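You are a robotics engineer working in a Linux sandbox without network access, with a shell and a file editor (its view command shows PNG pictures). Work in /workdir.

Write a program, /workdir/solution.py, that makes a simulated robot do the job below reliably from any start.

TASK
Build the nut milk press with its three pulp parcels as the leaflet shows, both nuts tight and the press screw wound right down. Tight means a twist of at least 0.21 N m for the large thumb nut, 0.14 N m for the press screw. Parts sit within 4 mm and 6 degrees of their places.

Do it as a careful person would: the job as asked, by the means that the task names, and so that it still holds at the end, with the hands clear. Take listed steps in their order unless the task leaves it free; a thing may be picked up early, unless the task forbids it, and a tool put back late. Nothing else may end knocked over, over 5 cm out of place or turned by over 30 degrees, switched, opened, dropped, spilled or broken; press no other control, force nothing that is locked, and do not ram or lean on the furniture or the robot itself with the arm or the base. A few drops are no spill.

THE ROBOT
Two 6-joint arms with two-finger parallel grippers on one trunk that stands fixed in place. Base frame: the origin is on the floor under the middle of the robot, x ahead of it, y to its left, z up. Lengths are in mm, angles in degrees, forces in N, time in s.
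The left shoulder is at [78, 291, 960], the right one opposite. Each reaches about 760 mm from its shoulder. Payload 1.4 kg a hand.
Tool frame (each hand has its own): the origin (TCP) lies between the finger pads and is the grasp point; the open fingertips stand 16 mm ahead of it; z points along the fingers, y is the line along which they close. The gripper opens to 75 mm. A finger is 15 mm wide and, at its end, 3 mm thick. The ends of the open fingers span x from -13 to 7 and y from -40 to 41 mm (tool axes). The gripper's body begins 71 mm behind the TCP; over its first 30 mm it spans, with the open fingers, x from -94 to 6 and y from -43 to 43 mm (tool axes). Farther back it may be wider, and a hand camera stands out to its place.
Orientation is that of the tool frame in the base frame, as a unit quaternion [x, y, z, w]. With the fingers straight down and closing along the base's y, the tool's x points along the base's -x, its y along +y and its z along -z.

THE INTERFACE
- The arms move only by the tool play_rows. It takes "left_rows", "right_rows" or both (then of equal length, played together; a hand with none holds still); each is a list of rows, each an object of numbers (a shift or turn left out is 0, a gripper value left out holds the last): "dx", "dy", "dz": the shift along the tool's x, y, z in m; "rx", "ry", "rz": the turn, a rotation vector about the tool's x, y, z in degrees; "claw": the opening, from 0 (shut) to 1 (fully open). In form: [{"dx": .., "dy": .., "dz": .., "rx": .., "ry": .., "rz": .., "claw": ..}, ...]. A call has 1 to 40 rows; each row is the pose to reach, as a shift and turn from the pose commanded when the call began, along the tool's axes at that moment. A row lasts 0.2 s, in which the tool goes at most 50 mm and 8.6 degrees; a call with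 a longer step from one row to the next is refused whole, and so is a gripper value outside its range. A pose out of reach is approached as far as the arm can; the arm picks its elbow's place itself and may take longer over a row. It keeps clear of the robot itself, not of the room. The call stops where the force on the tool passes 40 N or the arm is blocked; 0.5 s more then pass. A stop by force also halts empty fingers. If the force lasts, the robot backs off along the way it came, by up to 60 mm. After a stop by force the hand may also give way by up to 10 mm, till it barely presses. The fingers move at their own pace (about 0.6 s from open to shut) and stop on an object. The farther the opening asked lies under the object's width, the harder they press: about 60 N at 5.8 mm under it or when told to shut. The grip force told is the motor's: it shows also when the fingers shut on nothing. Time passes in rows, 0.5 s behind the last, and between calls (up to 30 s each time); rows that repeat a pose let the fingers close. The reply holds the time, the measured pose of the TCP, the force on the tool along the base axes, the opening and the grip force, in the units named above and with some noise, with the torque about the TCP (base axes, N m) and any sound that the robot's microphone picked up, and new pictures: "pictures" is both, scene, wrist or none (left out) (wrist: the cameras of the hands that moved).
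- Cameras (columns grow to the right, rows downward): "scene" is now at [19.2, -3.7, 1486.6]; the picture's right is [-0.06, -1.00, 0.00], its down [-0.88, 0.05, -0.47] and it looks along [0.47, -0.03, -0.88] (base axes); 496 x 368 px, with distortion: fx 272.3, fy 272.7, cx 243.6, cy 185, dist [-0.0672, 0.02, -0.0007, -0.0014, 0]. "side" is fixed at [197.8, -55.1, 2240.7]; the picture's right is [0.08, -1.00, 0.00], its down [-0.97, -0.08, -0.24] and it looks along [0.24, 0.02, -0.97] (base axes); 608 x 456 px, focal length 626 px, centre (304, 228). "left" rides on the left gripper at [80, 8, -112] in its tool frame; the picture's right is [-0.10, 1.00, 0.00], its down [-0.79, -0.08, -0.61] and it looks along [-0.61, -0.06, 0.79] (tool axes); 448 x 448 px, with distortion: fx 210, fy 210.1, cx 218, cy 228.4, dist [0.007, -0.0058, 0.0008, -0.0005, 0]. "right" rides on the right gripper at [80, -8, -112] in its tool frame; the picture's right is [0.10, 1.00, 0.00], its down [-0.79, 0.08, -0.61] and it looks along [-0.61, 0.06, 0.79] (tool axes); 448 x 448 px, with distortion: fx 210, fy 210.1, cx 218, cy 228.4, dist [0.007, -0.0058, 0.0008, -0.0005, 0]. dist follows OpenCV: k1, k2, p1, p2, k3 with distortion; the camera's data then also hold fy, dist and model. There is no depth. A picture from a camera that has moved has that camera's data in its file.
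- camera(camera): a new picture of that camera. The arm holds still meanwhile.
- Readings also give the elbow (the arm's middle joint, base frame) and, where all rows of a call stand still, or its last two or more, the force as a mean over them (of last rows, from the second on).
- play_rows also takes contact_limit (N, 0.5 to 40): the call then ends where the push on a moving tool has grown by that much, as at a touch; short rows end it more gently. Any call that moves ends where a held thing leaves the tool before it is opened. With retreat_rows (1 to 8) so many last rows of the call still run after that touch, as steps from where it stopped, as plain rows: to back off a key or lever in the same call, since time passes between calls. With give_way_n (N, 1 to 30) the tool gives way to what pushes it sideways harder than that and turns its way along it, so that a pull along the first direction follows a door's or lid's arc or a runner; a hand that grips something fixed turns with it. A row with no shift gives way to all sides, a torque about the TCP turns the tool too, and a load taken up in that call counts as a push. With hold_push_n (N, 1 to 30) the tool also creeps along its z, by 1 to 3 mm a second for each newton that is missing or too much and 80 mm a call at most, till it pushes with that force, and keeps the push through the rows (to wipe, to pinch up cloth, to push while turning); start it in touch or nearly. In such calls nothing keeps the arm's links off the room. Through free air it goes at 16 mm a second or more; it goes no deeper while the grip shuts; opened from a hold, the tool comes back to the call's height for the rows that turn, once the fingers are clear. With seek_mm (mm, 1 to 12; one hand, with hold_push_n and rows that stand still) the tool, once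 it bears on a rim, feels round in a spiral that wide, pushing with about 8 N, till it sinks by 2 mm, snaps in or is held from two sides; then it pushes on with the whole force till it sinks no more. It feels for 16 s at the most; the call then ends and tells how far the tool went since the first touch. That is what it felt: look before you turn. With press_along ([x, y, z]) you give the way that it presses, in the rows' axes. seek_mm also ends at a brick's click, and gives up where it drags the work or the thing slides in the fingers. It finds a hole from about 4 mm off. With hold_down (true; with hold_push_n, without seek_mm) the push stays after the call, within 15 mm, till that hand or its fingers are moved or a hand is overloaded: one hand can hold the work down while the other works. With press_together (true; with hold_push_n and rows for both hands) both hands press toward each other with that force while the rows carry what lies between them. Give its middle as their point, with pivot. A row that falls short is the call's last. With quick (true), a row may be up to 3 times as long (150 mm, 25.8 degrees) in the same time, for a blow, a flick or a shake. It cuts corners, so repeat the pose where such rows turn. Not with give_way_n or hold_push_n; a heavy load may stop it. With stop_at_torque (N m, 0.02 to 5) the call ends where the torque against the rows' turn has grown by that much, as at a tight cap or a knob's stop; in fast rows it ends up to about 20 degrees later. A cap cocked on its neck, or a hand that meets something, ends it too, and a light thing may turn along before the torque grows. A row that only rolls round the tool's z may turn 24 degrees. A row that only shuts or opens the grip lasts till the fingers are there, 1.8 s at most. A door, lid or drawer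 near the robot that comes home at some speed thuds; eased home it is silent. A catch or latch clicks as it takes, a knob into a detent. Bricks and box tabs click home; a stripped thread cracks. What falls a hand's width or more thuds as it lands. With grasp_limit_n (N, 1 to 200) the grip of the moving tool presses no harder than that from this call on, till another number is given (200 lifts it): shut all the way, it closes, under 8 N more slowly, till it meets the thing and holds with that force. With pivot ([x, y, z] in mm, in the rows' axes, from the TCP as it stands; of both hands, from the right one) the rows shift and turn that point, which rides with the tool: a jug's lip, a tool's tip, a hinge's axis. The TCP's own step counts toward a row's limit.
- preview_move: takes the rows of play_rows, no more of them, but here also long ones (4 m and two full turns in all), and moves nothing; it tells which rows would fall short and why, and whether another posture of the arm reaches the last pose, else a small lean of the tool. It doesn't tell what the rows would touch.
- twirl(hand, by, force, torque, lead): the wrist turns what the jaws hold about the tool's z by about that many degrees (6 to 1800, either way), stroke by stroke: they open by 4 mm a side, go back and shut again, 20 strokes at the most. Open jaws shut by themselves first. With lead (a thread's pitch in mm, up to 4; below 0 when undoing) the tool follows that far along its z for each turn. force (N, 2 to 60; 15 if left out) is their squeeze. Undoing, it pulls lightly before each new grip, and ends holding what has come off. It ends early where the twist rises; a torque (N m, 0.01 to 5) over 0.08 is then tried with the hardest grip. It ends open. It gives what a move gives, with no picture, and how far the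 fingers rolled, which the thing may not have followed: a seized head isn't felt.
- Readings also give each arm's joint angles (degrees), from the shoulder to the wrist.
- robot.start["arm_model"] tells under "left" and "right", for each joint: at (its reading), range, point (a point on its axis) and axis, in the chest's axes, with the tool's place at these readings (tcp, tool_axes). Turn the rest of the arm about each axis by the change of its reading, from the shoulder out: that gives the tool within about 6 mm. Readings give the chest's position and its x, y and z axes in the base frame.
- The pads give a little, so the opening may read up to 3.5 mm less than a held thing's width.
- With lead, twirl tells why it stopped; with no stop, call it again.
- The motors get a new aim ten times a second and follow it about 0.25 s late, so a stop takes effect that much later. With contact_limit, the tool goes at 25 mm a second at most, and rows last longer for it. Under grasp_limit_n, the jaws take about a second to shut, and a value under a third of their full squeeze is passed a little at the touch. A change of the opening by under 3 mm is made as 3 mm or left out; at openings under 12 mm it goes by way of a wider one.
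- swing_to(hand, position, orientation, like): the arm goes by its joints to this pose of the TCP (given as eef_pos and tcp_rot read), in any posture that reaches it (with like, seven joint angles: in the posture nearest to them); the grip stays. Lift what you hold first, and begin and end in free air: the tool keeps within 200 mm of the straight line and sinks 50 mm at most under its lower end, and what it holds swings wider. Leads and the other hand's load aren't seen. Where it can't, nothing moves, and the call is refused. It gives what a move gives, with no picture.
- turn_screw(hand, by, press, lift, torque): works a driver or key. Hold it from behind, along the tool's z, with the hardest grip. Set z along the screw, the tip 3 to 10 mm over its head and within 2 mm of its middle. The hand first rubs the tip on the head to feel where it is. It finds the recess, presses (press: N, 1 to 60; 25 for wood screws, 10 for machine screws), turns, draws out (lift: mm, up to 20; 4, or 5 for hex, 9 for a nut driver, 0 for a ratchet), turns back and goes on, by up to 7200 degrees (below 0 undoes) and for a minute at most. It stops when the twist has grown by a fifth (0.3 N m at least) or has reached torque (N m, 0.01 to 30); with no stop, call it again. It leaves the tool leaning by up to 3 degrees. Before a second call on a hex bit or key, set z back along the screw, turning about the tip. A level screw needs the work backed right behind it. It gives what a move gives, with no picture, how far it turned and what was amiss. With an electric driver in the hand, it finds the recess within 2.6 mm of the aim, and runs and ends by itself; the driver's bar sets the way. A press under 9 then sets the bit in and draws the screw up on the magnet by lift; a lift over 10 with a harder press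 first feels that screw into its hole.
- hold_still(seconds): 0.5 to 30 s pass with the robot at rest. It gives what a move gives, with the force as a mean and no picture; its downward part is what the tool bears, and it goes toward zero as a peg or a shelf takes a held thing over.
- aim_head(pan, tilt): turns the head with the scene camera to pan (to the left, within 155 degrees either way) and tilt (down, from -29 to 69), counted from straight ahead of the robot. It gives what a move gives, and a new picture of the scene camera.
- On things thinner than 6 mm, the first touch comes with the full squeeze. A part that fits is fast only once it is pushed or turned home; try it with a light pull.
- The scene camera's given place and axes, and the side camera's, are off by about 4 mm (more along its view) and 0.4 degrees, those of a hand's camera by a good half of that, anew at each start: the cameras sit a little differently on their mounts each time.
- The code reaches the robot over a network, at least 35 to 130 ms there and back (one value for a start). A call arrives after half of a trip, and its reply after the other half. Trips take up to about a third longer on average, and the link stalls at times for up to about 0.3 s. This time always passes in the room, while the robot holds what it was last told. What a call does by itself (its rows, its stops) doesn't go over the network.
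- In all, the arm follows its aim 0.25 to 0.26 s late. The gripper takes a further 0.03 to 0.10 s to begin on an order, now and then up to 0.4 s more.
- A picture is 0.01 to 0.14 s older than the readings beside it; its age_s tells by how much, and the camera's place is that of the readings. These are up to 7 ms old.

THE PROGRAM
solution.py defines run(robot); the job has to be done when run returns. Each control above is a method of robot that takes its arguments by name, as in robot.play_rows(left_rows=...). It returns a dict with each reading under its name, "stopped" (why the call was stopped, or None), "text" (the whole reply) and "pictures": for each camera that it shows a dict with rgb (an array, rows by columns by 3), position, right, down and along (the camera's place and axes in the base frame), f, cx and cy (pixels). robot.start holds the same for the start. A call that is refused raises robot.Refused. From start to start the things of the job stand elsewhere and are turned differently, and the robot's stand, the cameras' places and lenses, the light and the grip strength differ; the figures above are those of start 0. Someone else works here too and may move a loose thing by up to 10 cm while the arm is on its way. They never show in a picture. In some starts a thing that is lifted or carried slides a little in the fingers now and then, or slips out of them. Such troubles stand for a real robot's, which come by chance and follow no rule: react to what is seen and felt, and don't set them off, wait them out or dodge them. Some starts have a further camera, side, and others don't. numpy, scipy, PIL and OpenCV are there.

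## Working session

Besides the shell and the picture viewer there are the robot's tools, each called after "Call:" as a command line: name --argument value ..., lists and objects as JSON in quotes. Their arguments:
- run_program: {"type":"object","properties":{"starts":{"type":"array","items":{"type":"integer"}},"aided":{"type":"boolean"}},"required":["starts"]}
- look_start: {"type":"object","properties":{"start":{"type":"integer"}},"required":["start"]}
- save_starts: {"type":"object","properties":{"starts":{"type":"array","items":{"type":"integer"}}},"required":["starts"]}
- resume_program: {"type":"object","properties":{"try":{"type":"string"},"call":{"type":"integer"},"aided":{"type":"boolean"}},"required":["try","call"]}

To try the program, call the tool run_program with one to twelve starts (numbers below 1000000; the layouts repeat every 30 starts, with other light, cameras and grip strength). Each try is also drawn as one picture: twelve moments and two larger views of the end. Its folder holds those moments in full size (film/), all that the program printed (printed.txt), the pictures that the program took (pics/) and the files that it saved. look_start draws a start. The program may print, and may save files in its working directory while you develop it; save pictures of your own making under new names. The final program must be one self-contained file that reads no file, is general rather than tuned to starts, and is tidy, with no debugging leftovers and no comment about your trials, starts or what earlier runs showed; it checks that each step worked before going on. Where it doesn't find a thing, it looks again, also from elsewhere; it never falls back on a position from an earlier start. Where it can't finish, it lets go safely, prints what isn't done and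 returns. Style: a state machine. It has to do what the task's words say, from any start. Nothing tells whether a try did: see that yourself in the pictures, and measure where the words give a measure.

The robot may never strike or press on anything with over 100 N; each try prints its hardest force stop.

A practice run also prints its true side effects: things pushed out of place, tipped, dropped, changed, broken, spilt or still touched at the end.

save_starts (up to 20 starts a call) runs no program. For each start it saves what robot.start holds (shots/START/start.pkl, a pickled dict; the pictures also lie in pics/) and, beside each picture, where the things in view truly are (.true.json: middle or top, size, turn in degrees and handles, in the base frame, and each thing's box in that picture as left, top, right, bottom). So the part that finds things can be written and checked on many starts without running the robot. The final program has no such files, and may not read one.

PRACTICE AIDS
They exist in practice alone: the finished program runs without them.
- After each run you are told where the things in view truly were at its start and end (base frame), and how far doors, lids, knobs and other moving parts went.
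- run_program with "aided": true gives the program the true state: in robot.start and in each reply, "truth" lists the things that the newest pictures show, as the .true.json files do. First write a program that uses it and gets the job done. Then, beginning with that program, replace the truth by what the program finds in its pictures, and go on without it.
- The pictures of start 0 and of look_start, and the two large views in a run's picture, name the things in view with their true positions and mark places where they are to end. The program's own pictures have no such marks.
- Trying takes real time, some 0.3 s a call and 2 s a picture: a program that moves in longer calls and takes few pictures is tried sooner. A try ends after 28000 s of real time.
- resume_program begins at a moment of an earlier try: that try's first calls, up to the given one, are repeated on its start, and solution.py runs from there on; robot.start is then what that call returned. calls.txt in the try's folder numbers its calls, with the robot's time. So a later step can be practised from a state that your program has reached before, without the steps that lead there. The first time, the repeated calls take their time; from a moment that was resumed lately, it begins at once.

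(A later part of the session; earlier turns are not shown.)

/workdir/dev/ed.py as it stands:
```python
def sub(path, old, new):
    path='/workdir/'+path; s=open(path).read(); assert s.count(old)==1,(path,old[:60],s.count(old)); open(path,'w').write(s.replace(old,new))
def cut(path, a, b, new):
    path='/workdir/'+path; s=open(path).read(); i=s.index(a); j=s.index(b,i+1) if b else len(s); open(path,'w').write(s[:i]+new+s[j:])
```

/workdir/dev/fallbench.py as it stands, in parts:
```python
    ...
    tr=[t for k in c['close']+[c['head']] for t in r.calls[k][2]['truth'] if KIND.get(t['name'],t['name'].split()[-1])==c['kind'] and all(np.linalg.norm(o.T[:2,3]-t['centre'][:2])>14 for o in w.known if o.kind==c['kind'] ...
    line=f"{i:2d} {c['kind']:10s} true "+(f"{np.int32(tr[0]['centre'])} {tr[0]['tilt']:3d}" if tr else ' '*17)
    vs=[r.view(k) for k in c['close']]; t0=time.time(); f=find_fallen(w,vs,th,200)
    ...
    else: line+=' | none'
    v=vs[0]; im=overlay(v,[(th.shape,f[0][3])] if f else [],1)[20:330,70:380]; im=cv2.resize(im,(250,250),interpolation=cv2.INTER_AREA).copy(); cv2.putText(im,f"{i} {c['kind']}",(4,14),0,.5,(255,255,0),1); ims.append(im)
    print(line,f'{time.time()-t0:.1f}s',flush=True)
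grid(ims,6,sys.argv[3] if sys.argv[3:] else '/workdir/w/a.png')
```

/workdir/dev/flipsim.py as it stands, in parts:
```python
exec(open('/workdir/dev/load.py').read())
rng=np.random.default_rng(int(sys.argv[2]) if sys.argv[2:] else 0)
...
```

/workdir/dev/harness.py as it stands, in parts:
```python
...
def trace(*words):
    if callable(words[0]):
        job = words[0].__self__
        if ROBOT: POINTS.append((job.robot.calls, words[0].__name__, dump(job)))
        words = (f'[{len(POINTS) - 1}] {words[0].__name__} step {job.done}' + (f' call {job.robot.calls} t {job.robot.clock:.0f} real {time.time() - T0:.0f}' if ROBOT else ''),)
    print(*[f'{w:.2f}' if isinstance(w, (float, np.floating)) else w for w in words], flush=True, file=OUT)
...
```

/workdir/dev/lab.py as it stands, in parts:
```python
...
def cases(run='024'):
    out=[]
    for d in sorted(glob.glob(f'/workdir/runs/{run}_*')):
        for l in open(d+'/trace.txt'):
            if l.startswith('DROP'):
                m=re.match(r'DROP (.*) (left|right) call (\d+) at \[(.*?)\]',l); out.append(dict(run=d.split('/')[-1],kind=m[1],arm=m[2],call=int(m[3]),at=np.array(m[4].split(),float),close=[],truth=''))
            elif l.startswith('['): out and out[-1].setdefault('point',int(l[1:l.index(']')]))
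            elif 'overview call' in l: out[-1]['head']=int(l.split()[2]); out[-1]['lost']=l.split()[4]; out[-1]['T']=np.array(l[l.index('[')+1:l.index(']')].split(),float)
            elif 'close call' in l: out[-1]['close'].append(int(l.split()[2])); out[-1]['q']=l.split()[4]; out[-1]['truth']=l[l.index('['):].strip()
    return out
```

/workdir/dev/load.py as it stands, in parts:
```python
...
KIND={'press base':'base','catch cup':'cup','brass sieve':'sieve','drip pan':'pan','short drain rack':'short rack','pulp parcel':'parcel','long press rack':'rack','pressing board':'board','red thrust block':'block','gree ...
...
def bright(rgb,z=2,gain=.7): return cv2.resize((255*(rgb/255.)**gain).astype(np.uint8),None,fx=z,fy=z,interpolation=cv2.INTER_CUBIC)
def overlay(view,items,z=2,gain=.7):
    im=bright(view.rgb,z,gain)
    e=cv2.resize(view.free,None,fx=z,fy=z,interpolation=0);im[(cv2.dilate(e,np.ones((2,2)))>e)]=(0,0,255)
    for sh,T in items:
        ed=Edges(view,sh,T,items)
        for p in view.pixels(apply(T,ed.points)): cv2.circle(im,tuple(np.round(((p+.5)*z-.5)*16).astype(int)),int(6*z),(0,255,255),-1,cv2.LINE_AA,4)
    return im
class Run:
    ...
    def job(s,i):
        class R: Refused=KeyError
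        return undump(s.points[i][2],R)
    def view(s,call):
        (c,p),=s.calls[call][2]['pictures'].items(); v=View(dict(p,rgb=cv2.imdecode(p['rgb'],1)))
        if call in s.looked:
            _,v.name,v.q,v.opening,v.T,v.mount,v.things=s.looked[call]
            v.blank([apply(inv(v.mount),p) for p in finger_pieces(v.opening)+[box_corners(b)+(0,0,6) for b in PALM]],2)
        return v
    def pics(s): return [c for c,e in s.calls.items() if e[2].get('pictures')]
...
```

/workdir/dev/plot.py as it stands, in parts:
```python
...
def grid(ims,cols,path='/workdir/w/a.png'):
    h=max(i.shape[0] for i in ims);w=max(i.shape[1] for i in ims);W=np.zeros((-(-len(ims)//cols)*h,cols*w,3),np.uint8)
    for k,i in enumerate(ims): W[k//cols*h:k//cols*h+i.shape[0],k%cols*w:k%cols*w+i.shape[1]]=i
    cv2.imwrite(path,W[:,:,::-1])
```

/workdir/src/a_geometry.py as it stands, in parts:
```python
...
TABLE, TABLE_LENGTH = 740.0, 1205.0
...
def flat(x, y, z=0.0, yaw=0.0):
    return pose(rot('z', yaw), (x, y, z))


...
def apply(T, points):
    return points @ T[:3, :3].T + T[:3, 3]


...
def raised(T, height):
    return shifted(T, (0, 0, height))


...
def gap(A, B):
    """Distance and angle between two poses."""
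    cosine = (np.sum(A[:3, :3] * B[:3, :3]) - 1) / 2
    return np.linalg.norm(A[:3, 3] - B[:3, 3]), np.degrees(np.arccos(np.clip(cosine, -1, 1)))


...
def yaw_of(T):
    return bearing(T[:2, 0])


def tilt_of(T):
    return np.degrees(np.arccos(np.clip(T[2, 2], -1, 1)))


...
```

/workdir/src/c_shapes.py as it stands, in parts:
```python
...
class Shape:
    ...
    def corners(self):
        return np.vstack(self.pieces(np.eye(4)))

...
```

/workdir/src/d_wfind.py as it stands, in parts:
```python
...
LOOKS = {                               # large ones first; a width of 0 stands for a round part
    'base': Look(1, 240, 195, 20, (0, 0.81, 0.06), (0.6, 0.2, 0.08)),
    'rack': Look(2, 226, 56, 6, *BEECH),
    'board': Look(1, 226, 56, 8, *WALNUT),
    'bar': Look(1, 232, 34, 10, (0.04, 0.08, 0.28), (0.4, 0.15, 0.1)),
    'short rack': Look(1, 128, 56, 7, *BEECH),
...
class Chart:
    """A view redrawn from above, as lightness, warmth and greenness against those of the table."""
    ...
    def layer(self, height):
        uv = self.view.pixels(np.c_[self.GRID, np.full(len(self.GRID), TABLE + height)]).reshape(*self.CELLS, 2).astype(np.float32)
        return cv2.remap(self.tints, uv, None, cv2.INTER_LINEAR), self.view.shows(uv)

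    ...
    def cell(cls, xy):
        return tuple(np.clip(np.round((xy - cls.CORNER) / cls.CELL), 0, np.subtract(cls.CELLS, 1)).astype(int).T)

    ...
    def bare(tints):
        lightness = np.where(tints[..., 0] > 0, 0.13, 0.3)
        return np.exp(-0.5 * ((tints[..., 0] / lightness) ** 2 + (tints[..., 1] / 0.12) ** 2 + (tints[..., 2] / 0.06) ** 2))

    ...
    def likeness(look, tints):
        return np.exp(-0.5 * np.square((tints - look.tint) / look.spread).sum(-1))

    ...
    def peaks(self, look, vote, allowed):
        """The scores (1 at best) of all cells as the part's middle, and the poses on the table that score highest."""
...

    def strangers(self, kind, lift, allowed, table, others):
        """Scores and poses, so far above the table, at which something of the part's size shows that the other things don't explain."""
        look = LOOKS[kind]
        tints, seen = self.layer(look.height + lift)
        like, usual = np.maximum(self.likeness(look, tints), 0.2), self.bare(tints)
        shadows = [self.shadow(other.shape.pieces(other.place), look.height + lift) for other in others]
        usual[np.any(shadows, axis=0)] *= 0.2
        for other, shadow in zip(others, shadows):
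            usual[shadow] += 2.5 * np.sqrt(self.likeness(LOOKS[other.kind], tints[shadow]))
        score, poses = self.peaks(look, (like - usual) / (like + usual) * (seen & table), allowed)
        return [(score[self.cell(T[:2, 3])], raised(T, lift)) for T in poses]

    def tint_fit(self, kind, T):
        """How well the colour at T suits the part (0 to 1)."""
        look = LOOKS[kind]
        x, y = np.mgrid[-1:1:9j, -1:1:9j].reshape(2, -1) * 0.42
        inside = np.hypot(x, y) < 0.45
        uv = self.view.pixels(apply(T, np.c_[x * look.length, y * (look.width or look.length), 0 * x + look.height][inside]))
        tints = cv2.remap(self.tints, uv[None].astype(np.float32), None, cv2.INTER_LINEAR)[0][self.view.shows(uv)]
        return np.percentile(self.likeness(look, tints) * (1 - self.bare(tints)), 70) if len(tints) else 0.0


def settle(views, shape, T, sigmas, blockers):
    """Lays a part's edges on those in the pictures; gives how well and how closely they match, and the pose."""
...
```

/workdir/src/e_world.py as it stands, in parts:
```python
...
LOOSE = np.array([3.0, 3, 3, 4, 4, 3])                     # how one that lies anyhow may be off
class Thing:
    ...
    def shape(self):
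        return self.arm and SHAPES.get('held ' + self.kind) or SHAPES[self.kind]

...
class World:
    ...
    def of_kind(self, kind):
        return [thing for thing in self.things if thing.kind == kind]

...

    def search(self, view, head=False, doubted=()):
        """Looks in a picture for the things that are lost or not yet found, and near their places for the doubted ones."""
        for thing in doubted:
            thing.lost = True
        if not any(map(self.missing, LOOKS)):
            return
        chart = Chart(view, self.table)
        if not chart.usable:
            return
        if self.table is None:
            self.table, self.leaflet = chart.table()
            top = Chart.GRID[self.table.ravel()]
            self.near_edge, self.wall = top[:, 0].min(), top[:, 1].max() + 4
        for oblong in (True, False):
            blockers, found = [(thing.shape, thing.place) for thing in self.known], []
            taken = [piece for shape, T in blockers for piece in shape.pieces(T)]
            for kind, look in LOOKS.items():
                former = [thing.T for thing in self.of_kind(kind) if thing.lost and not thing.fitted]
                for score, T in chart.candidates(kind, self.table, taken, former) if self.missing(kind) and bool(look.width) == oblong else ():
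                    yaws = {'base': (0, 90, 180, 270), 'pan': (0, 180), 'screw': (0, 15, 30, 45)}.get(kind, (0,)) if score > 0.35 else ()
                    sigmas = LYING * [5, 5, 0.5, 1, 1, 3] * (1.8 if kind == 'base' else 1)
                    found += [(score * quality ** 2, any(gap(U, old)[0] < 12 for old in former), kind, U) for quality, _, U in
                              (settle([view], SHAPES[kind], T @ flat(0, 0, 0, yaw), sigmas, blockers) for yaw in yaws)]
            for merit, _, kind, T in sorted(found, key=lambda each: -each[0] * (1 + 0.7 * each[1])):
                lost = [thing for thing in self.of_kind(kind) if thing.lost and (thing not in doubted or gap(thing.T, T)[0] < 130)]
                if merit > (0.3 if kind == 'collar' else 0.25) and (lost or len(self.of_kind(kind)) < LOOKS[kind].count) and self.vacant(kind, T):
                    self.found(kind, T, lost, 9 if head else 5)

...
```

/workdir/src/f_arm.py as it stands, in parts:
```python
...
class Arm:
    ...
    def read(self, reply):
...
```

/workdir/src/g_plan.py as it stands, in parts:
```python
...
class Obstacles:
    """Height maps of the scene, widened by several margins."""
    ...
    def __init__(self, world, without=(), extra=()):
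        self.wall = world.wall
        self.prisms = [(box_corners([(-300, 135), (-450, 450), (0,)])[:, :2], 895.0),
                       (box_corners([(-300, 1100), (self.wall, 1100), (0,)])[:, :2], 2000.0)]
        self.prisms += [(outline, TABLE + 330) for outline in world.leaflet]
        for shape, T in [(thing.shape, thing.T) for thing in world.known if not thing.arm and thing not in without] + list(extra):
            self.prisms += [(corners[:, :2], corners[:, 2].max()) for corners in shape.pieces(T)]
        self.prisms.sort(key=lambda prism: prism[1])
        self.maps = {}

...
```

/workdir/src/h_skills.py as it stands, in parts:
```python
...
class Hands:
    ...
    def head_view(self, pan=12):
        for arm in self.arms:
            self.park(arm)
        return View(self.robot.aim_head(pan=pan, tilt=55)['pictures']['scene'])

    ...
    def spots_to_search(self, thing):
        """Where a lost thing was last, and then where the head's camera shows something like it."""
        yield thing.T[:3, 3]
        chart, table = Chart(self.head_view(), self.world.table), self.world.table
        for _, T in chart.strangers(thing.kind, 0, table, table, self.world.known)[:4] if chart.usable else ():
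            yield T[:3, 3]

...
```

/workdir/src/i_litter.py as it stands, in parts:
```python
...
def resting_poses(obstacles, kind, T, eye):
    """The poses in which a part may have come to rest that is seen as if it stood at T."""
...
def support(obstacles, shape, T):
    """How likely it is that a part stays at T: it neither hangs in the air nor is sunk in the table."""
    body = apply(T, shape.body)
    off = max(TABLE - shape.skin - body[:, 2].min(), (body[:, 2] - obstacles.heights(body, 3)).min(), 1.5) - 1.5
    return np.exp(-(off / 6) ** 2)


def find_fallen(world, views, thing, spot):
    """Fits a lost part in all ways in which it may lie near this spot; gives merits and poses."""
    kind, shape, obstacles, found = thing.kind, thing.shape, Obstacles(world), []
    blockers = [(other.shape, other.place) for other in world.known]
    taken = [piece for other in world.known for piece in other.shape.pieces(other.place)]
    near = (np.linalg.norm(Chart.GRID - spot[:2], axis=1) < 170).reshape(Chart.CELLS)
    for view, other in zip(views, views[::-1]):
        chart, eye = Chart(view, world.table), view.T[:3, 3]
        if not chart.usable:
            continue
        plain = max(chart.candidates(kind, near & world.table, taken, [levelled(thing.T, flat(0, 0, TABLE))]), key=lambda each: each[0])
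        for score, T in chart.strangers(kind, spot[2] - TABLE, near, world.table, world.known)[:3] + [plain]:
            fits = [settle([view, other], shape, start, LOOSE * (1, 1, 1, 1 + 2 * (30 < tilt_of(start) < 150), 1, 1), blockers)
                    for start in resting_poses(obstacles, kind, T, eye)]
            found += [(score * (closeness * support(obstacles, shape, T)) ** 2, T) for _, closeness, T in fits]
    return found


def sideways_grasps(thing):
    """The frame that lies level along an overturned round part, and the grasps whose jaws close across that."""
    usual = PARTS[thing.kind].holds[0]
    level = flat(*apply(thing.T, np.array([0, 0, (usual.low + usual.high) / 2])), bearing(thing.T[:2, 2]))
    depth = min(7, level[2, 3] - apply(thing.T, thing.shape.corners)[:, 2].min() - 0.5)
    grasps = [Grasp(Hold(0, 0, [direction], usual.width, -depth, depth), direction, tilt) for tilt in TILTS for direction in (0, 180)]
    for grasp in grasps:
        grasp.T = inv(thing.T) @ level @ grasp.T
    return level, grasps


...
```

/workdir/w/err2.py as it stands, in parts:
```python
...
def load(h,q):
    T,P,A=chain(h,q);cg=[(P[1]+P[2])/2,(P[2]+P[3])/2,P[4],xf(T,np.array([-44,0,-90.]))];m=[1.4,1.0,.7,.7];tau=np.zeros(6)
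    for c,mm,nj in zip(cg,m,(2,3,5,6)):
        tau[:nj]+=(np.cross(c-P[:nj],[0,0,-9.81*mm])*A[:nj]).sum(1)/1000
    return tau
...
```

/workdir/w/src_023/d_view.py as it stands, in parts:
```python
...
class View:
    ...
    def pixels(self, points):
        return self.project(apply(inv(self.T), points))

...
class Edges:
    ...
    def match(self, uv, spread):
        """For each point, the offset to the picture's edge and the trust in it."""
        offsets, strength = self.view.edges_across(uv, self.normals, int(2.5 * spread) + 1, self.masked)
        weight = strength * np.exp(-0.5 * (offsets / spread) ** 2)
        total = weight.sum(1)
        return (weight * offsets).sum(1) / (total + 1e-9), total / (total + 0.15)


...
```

```bash
cd /workdir; export OMP_NUM_THREADS=1 OPENBLAS_NUM_THREADS=1
cat > dev/seekbench.py <<'E'
"""usage: seekbench.py RUN kinds|all [first]"""
exec(open('/workdir/dev/load.py').read())
import re
from multiprocessing import Pool
def cases(run):
    out=[]
    for d in sorted(glob.glob(f'/workdir/runs/{run}_*')):
        n=0; dropped=None
        for l in open(d+'/trace.txt'):
            if l.startswith('['): point=int(l[1:l.index(']')]); n=0
            if l.startswith('DROP'): dropped=l[5:l.index(' call')].rsplit(' ',1)[0]
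            m=re.match(r'   sought (.*) call (\d+) \[(.*?)\]',l)
            if m: out.append(dict(run=d.split('/')[-1],kind=m[1],call=int(m[2]),spot=np.array(m[3].split(),float),point=point,n=n)); n+=1
    return out
_runs={}
def one(a):
    i,c=a
    if c['run'] not in _runs: _runs.clear(); _runs[c['run']]=Run(c['run'])
    r=_runs[c['run']]; J=r.job(c['point']); w=J.world
    th=next(t for t in w.things if t.fallen); th.lost=True
    ks=[k for k in r.pics() if k<=c['call'] and k in r.looked][-2:]
    if ks[-1]!=c['call'] or ks[0]<c['call']-4: return None
    vs=[r.view(k) for k in ks]
    for kind,T,*_ in vs[1].things:
        t=min(w.of_kind(kind),key=lambda t:gap(t.T,T)[0]); t.T=T
    t0=time.time(); f=sorted(find_fallen(w,vs,th,c['spot']),key=lambda f:-f[0])
    tr=[t for k in ks for t in r.calls[k][2]['truth'] if KIND.get(t['name'],t['name'].split()[-1])==c['kind'] and all(np.linalg.norm(o.T[:2,3]-t['centre'][:2])>14 for o in w.known if o.kind==c['kind'])]
    line=f"{i:2d} {c['run'][-3:]} {c['call']:3d} {c['kind']:10s} n{c['n']} true "+(f"{np.int32(tr[0]['centre'])} {tr[0]['tilt']:3d}" if tr else ' '*17)
    if f:
        m,T=f[0]; cen=apply(T,(th.shape.corners.max(0)+th.shape.corners.min(0))/2)
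        line+=f" | m {m:.2f} tilt {tilt_of(T):3.0f} z {T[2,3]-TABLE:4.1f} "+(str((cen-tr[0]['centre']).round().astype(int)) if tr else str(cen.round()))+' next '+' '.join([f"{g[0]:.2f}/{gap(g[1],T)[0]:.0f}" for g in f[1:] if gap(g[1],T)[0]>6][:2])
    im=overlay(vs[0],[(th.shape,f[0][1])] if f else [],1)[0:300,74:374].copy(); cv2.putText(im,f"{i} {c['kind']}",(4,14),0,.5,(255,255,0),1)
    return line+f' {time.time()-t0:.1f}s',im
C=cases(sys.argv[1]); kinds=sys.argv[2].split(',')
sel=[(i,c) for i,c in enumerate(C) if (c['kind'] in kinds or str(i) in kinds or 'all' in kinds) and (c['n']==0 or not sys.argv[3:])]
with Pool(2) as p: res=[x for x in p.map(one,sel,chunksize=3) if x]
for l,_ in res: print(l)
grid([im for _,im in res],6,'/workdir/w/a.png')
E
time python dev/seekbench.py 025 screw,pan
```

```text
18 212 504 screw      n0 true                   | m 0.10 tilt 172 z 60.8 [341. 564. 774.] next 0.09/64 0.09/57 2.8s
19 212 510 screw      n1 true                   | m 0.12 tilt 169 z 61.1 [341. 564. 774.] next 0.07/58 0.07/68 4.3s
20 212 514 screw      n2 true                   | m 0.08 tilt 178 z 103.1 [643. 168. 816.] next 0.08/57 0.08/67 5.7s
21 212 518 screw      n3 true                   | m 0.08 tilt  61 z 37.0 [653. 499. 790.] next 0.08/37 0.08/80 5.0s
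22 212 518 screw      n4 true                   | m 0.00 tilt   0 z 13.3 [304. 466. 781.] next 0.00/17 0.00/17 0.7s
23 212 584 screw      n0 true                   | m 0.10 tilt  62 z 11.5 [345. 576. 765.] next 0.10/63 0.09/47 3.3s
24 212 590 screw      n1 true                   | m 0.09 tilt 174 z 58.6 [344. 564. 771.] next 0.09/60 0.08/63 3.9s
25 212 594 screw      n2 true                   | m 0.06 tilt  63 z 26.7 [646. 166. 779.] next 0.06/39 0.06/54 4.5s
26 212 598 screw      n3 true                   | m 0.08 tilt  81 z 35.7 [661. 508. 780.] next 0.07/104 0.07/109 4.5s
27 212 598 screw      n4 true                   | m 0.00 tilt   0 z 13.3 [308. 464. 781.] next 0.00/20 0.00/20 0.4s
28 212 616 screw      n0 true                   | m 0.08 tilt 172 z 54.7 [335. 563. 767.] next 0.07/158 0.07/61 3.9s
29 212 622 screw      n1 true                   | m 0.16 tilt 168 z 58.7 [336. 563. 772.] next 0.08/67 0.08/10 3.8s
30 212 626 screw      n2 true                   | m 0.08 tilt  59 z 53.0 [647. 179. 807.] next 0.08/66 0.07/60 4.9s
31 212 630 screw      n3 true                   | m 0.08 tilt 177 z 112.4 [646. 406. 825.] next 0.07/112 0.07/148 5.2s
32 212 630 screw      n4 true                   | m 0.00 tilt   0 z  5.3 [363. 591. 773.] next 0.00/10 0.00/10 0.4s
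35 213  84 screw      n0 true                   | m 0.08 tilt 177 z 61.4 [450. 372. 774.] next 0.07/74 0.06/9 2.7s
36 213  90 screw      n1 true                   | m 0.07 tilt   7 z  1.3 [ 725. -138.  769.] next 0.05/49 0.05/9 2.7s
37 213  95 screw      n2 true                   | m 0.10 tilt   3 z -0.5 [716.  77. 767.] next 0.09/46 0.09/165 3.9s
38 213  99 screw      n3 true                   | m 0.09 tilt   5 z -1.2 [704.  95. 766.] next 0.09/54 0.09/54 2.9s
39 213 104 screw      n4 true                   | m 0.00 tilt   0 z  5.3 [454. 289. 773.] next 0.00/24 0.00/24 0.4s
40 213 169 screw      n0 true                   | m 0.09 tilt 178 z 61.9 [449. 371. 774.] next 0.06/65 0.05/66 2.1s
41 213 175 screw      n1 true                   | m 0.06 tilt   2 z -0.4 [ 727. -132.  767.] next 0.05/89 0.05/72 1.7s
42 213 180 screw      n2 true                   | m 0.09 tilt   1 z  1.7 [711.  80. 769.] next 0.08/132 0.08/163 3.3s
43 213 184 screw      n3 true                   | m 0.14 tilt   2 z -4.1 [729.  34. 763.] next 0.12/22 0.10/60 2.6s
44 213 188 screw      n4 true                   | m 0.00 tilt   0 z  5.3 [447. 323. 773.] next 0.00/20 0.00/20 0.5s
54 214 132 screw      n0 true                   | m 0.16 tilt   2 z -2.3 [370. 404. 765.] next 0.11/6 0.08/52 2.7s
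55 214 138 screw      n1 true                   | m 0.05 tilt 176 z 75.4 [674. -46. 788.] next 0.04/59 0.04/75 4.0s
56 214 143 screw      n2 true                   | m 0.23 tilt   1 z -2.6 [371. 404. 765.] next 0.07/54 0.07/51 2.8s
57 214 169 pan        n0 true [425 -54 764]   0 | m 0.02 tilt   1 z -0.2 [  7 -15 -15] next 0.02/14 0.01/14 3.8s
58 214 175 pan        n1 true [425 -54 764]   0 | m 0.02 tilt   9 z 20.8 [13  4  2] next 0.02/10 0.01/8 3.6s
67 215  50 pan        n0 true [ 373 -180  764]   1 | m 0.03 tilt   5 z 18.5 [ 19 -46   3] next 0.03/6 0.02/19 5.0s
68 215  56 pan        n1 true [ 373 -180  764]   1 | m 0.03 tilt   6 z 17.6 [ 9 -8  2] next 0.03/19 0.03/7 5.8s
73 216  51 pan        n0 true [ 372 -179  760]  10 | m 0.03 tilt   0 z -0.9 [ 20  13 -12] next 0.03/22 0.03/22 6.1s
74 216  57 pan        n1 true [ 372 -179  760]  10 | m 0.15 tilt   4 z  7.9 [-2 -4 -2] next 0.12/11 0.11/10 5.9s
75 216  62 pan        n2 true [ 372 -179  760]  10 | m 0.06 tilt  10 z 12.3 [531 185   0] next 0.05/252 0.05/255 6.7s
76 216  64 pan        n3 true [ 372 -179  760]  10 | m 0.06 tilt   8 z 10.9 [436 170  -3] next 0.05/15 0.04/6 10.0s
77 216  71 pan        n4 true [ 372 -179  760]  10 | m 0.07 tilt  27 z 36.1 [370 404  16] next 0.06/111 0.06/115 5.9s
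89 217 128 screw      n0 true                   | m 0.19 tilt   1 z  5.0 [458. 370. 772.] next 0.06/60 0.05/59 2.9s
90 217 134 screw      n1 true                   | m 0.06 tilt  65 z 38.9 [711. -17. 790.] next 0.06/87 0.06/76 5.9s
91 217 139 screw      n2 true                   | m 0.09 tilt   1 z -1.8 [757.  72. 766.] next 0.08/11 0.08/49 5.3s
92 217 144 screw      n3 true                   | m 0.06 tilt  69 z 38.4 [751. -24. 788.] next 0.06/89 0.06/86 4.2s
93 217 148 screw      n4 true                   | m 0.06 tilt 173 z 93.1 [749. -54. 806.] next 0.06/103 0.05/93 4.7s
94 217 177 screw      n0 true                   | m 0.39 tilt   1 z -2.4 [365. 182. 765.] next 0.11/55 0.11/55 4.2s
real	1m27.254s
user	2m39.868s
sys	0m3.284s
```

View /workdir/w/a.png

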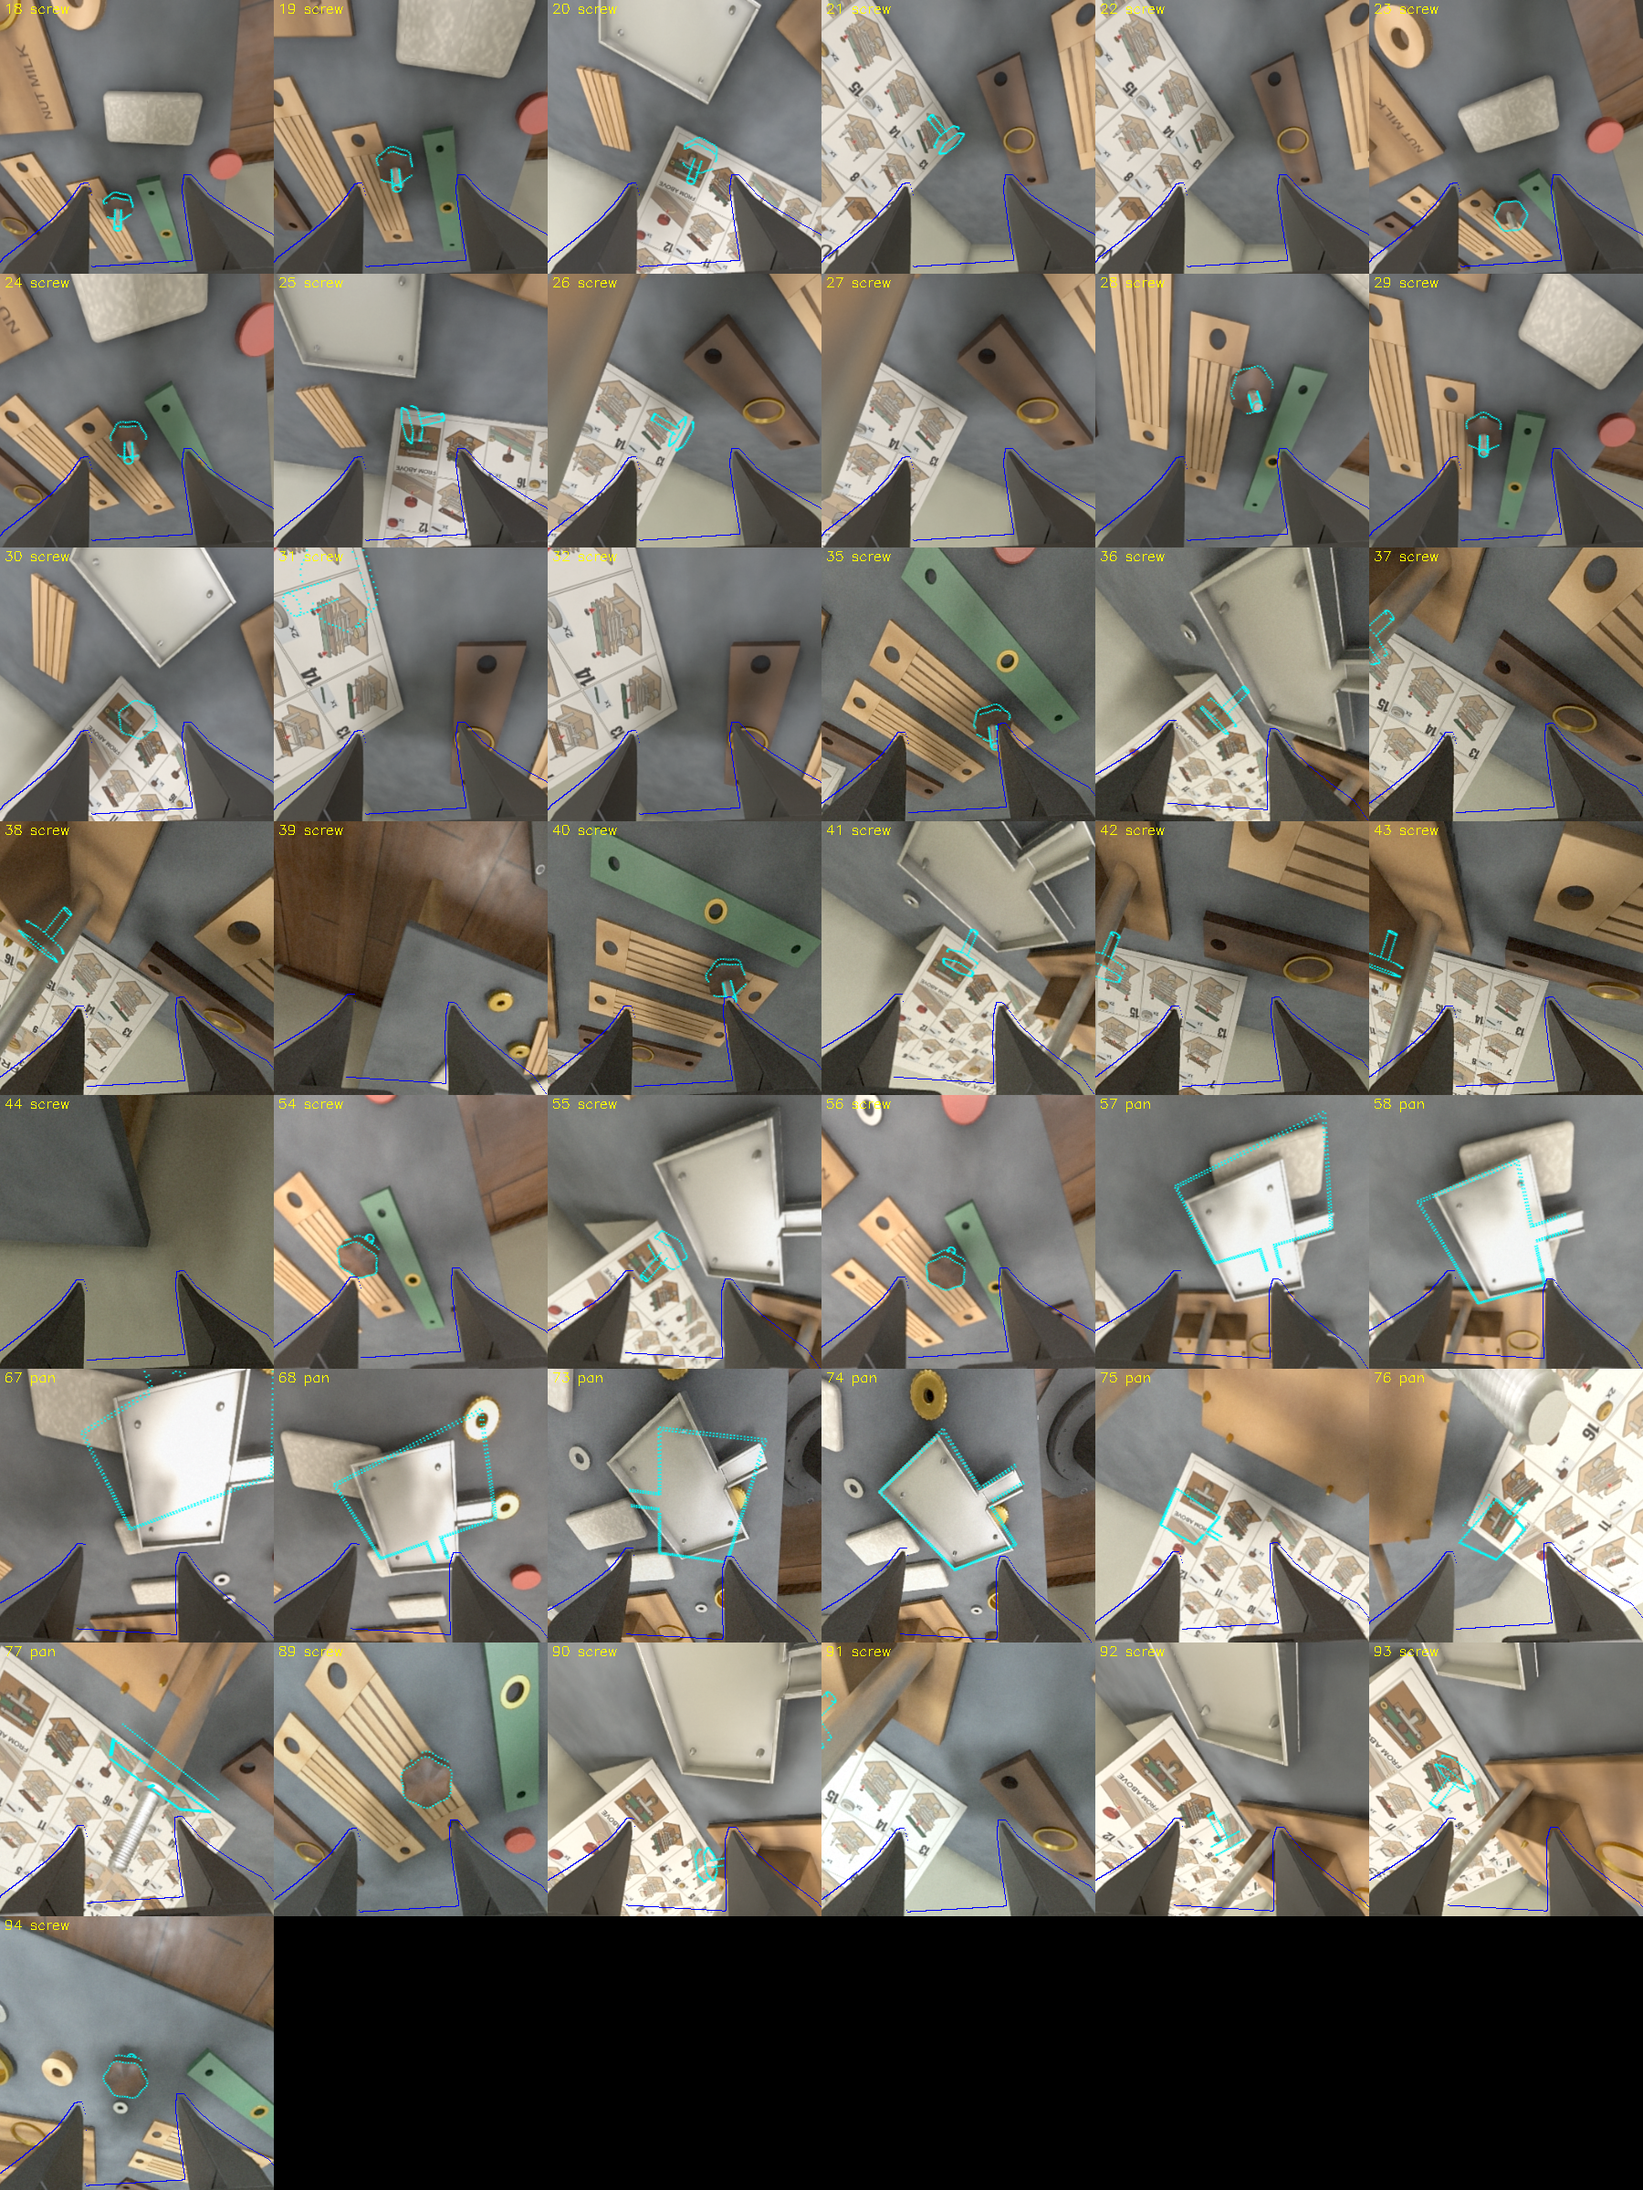

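```bash
cd /workdir; export OMP_NUM_THREADS=1 OPENBLAS_NUM_THREADS=1
cat > /tmp/e.py <<'E'
exec(open('/workdir/dev/ed.py').read())
cut('src/d_wfind.py','    def strangers(','    def tint_fit','''    def strangers(self, kind, lift, allowed, world):
        """Scores and poses, so far above the table, at which something of the part's size shows that the known things don't explain."""
        look = LOOKS[kind]
        tints, seen = self.layer(look.height + lift)
        like, usual = np.maximum(self.likeness(look, tints), 0.2), self.bare(tints)
        shadows = {other: self.shadow(other.shape.pieces(other.place), look.height + lift) for other in world.known}
        usual[np.any(list(shadows.values()), axis=0)] *= 0.2
        for other, shadow in shadows.items():
            usual[shadow] += 2.5 * np.sqrt(self.likeness(LOOKS[other.kind], tints[shadow]))
        seen &= world.table & ~self.shadow(world.leaflet_pieces(), look.height + lift)
        score, poses = self.peaks(look, (like - usual) / (like + usual) * seen, allowed)
        return [(score[self.cell(T[:2, 3])], raised(T, lift)) for T in poses]

''')
sub('src/e_world.py','''    def search(self, view''','''    def leaflet_pieces(self):
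        """The corners of the space in which the leaflet stands."""
        return [np.vstack([np.c_[outline, np.full(len(outline), TABLE + z)] for z in (0, 330)]) for outline in self.leaflet]

    def search(self, view''')
sub('src/g_plan.py','''        self.prisms += [(outline, TABLE + 330) for outline in world.leaflet]
        for shape, T in [(thing.shape, thing.T) for thing in world.known if not thing.arm and thing not in without] + list(extra):
            self.prisms += [(corners[:, :2], corners[:, 2].max()) for corners in shape.pieces(T)]
''','''        standing = [(thing.shape, thing.T) for thing in world.known if not thing.arm and thing not in without] + list(extra)
        pieces = world.leaflet_pieces() + [piece for shape, T in standing for piece in shape.pieces(T)]
        self.prisms += [(corners[:, :2], corners[:, 2].max()) for corners in pieces]
''')
sub('src/h_skills.py','''        chart, table = Chart(self.head_view(), self.world.table), self.world.table
        for _, T in chart.strangers(thing.kind, 0, table, table, self.world.known)[:4] if chart.usable else ():
''','''        chart = Chart(self.head_view(), self.world.table)
        for _, T in chart.strangers(thing.kind, 0, self.world.table, self.world)[:3] if chart.usable else ():
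''')
cut('src/i_litter.py','def find_fallen','def sideways_grasps','''def find_fallen(world, views, thing, spot):
    """Fits a lost part in all ways in which it may lie near this spot; gives merits and poses."""
    kind, shape, obstacles, found = thing.kind, thing.shape, Obstacles(world), []
    blockers = [(other.shape, other.place) for other in world.known]
    near = (np.linalg.norm(Chart.GRID - spot[:2], axis=1) < 170).reshape(Chart.CELLS)
    for view, other in zip(views, views[::-1]):
        chart, eye = Chart(view, world.table), view.T[:3, 3]
        guesses = chart.strangers(kind, spot[2] - TABLE, near, world)[:3] if chart.usable else []
        guesses += [(score, flat(*T[:3, 3], yaw_of(thing.T))) for score, T in guesses[:1] if LOOKS[kind].width]
        for score, T in guesses + [(0.4, flat(*spot, yaw_of(thing.T)))]:
            for start in resting_poses(obstacles, kind, T, eye):
                wide = (8, 8, 3, 3, 3, 5) if LOOKS[kind].width else LOOSE * (1, 1, 1, 1 + 2 * (30 < tilt_of(start) < 150), 1, 1)
                _, closeness, U = settle([view, other], shape, start, wide, blockers)
                found.append((np.sqrt(score) * (closeness * support(obstacles, shape, U)) ** 2, U))
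    return found


''')
E
python /tmp/e.py; time python dev/seekbench.py 025 screw,pan
```

```text
18 212 504 screw      n0 true                   | m 0.14 tilt 172 z 60.8 [341. 564. 774.] next 0.13/64 0.12/57 3.4s
19 212 510 screw      n1 true                   | m 0.16 tilt 169 z 61.1 [341. 564. 774.] next 0.10/68 0.10/58 4.6s
20 212 514 screw      n2 true                   | m 0.09 tilt  62 z 29.1 [667. 137. 782.] next 0.08/85 0.07/85 1.6s
21 212 518 screw      n3 true                   | m 0.12 tilt 177 z 101.2 [646. 510. 814.] next 0.12/77 0.12/100 1.8s
22 212 518 screw      n4 true                   | m 0.06 tilt  67 z  1.6 [890. 706. 752.] next 0.05/53 0.04/81 1.4s
23 212 584 screw      n0 true                   | m 0.16 tilt  62 z 11.5 [345. 576. 765.] next 0.15/63 0.14/47 3.2s
24 212 590 screw      n1 true                   | m 0.13 tilt 174 z 58.6 [344. 564. 771.] next 0.12/60 0.12/63 3.8s
25 212 594 screw      n2 true                   | m 0.08 tilt  59 z 24.5 [653. 164. 779.] next 0.06/35 0.06/90 1.6s
26 212 598 screw      n3 true                   | m 0.11 tilt 175 z 100.4 [650. 509. 813.] next 0.11/65 0.10/12 2.4s
27 212 598 screw      n4 true                   | m 0.06 tilt  67 z  2.9 [893. 704. 753.] next 0.04/78 0.04/54 1.3s
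28 212 616 screw      n0 true                   | m 0.11 tilt  68 z 22.1 [184. 540. 772.] next 0.11/158 0.10/171 3.7s
29 212 622 screw      n1 true                   | m 0.19 tilt 168 z 58.7 [336. 563. 772.] next 0.11/10 0.10/67 3.9s
30 212 626 screw      n2 true                   | m 0.11 tilt 173 z 99.0 [645. 144. 812.] next 0.09/53 0.08/81 1.4s
31 212 630 screw      n3 true                   | m 0.10 tilt  68 z 28.9 [635. 492. 779.] next 0.10/73 0.10/58 1.7s
32 212 630 screw      n4 true                   | m 0.05 tilt   8 z 65.6 [720. 609. 833.] next 0.05/182 0.05/184 1.2s
35 213  84 screw      n0 true                   | m 0.14 tilt 177 z 61.4 [450. 372. 774.] next 0.13/86 0.12/118 3.0s
36 213  90 screw      n1 true                   | m 0.10 tilt  68 z 40.9 [ 733. -129.  791.] next 0.09/17 0.09/51 2.6s
37 213  95 screw      n2 true                   | m 0.16 tilt   2 z -0.4 [700. 225. 767.] next 0.14/49 0.13/42 1.7s
38 213  99 screw      n3 true                   | m 0.14 tilt   2 z  2.2 [703. 193. 770.] next 0.14/6 0.14/40 1.5s
39 213 104 screw      n4 true                   | m 0.09 tilt  65 z  3.8 [ 309. -447.  755.] next 0.08/74 0.08/81 1.5s
40 213 169 screw      n0 true                   | m 0.16 tilt 178 z 61.9 [449. 371. 774.] next 0.14/57 0.12/120 2.1s
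41 213 175 screw      n1 true                   | m 0.09 tilt  63 z 31.1 [ 734. -135.  783.] next 0.09/68 0.09/57 1.7s
42 213 180 screw      n2 true                   | m 0.19 tilt   4 z -2.1 [696. 224. 765.] next 0.15/42 0.15/40 1.5s
43 213 184 screw      n3 true                   | m 0.18 tilt   3 z -3.8 [703. 189. 764.] next 0.17/101 0.16/45 1.6s
44 213 188 screw      n4 true                   | m 0.09 tilt  67 z 18.5 [302. 694. 769.] next 0.08/38 0.08/65 1.5s
54 214 132 screw      n0 true                   | m 0.24 tilt   2 z -3.0 [372. 405. 765.] next 0.12/52 0.11/7 2.9s
55 214 138 screw      n1 true                   | m 0.09 tilt  63 z 32.1 [679. -40. 785.] next 0.08/22 0.08/41 2.0s
56 214 143 screw      n2 true                   | m 0.33 tilt   1 z -2.6 [371. 404. 765.] next 0.11/64 0.11/54 2.9s
57 214 169 pan        n0 true [425 -54 764]   0 | m 0.20 tilt   2 z 15.9 [0 2 0] next 0.10/11 0.07/7 3.7s
58 214 175 pan        n1 true [425 -54 764]   0 | m 0.23 tilt   1 z 15.4 [-1  2  0] next 0.14/8 0.14/6 3.9s
67 215  50 pan        n0 true [ 373 -180  764]   1 | m 0.17 tilt   2 z 15.8 [ 5 -4  1] next 0.14/15 0.13/15 7.3s
68 215  56 pan        n1 true [ 373 -180  764]   1 | m 0.24 tilt   1 z 14.8 [ 6 -1  0] next 0.14/7 0.13/8 11.4s
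73 216  51 pan        n0 true [ 372 -179  760]  10 | m 0.22 tilt   1 z -0.6 [ 35   9 -12] next 0.20/13 0.19/11 11.5s
74 216  57 pan        n1 true [ 372 -179  760]  10 | m 0.29 tilt   7 z 11.4 [-4 -5  2] next 0.26/12 0.25/13 10.9s
75 216  62 pan        n2 true [ 372 -179  760]  10 | m 0.14 tilt  25 z 46.6 [379 372  27] next 0.13/191 0.10/190 12.5s
76 216  64 pan        n3 true [ 372 -179  760]  10 | m 0.10 tilt   8 z 11.4 [548  95   1] next 0.10/142 0.10/124 12.2s
77 216  71 pan        n4 true [ 372 -179  760]  10 | m 0.13 tilt  26 z 36.1 [371 403  16] next 0.12/41 0.10/48 9.7s
89 217 128 screw      n0 true                   | m 0.32 tilt   1 z  5.0 [458. 370. 772.] next 0.14/13 0.11/94 2.6s
90 217 134 screw      n1 true                   | m 0.09 tilt 176 z 97.7 [ 753. -128.  810.] next 0.09/76 0.08/64 1.9s
91 217 139 screw      n2 true                   | m 0.13 tilt   4 z  0.7 [748. 230. 768.] next 0.12/41 0.12/91 1.8s
92 217 144 screw      n3 true                   | m 0.14 tilt 179 z 98.7 [755. -77. 811.] next 0.11/85 0.11/74 3.1s
93 217 148 screw      n4 true                   | m 0.14 tilt  68 z 24.0 [742. -15. 774.] next 0.13/46 0.13/67 1.8s
94 217 177 screw      n0 true                   | m 0.43 tilt   1 z -2.4 [365. 182. 765.] next 0.13/55 0.12/57 3.9s
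real	1m22.719s
user	2m33.890s
sys	0m4.791s
```

```bash
cd /workdir; export OMP_NUM_THREADS=1 OPENBLAS_NUM_THREADS=1
cat > /tmp/t.py <<'E'
exec(open('/workdir/dev/load.py').read())
ims=[]
for s,c in ((212,506),(213,86),(217,130)):
    r=Run(f'025_start{s}'); w=r.job(len(r.points)-1).world
    c=[k for k in r.pics() if r.calls[k][0]=='aim_head' and k>=c-3][0]; v=r.view(c); im=bright(v.rgb,1.3)
    for o in w.leaflet:
        print(s,o.min(0),o.max(0)); cv2.polylines(im,[np.int32(v.pixels(np.c_[o,np.full(len(o),TABLE)])*1.3)],True,(255,0,0),1)
    ims.append(im)
grid(ims,3,'/workdir/w/a.png')
E
python /tmp/t.py
```

```text
212 [670. 130.] [885. 660.]
213 [ 727.5 -182.5] [975.  322.5]
217 [ 775. -180.] [975.  307.5]
```

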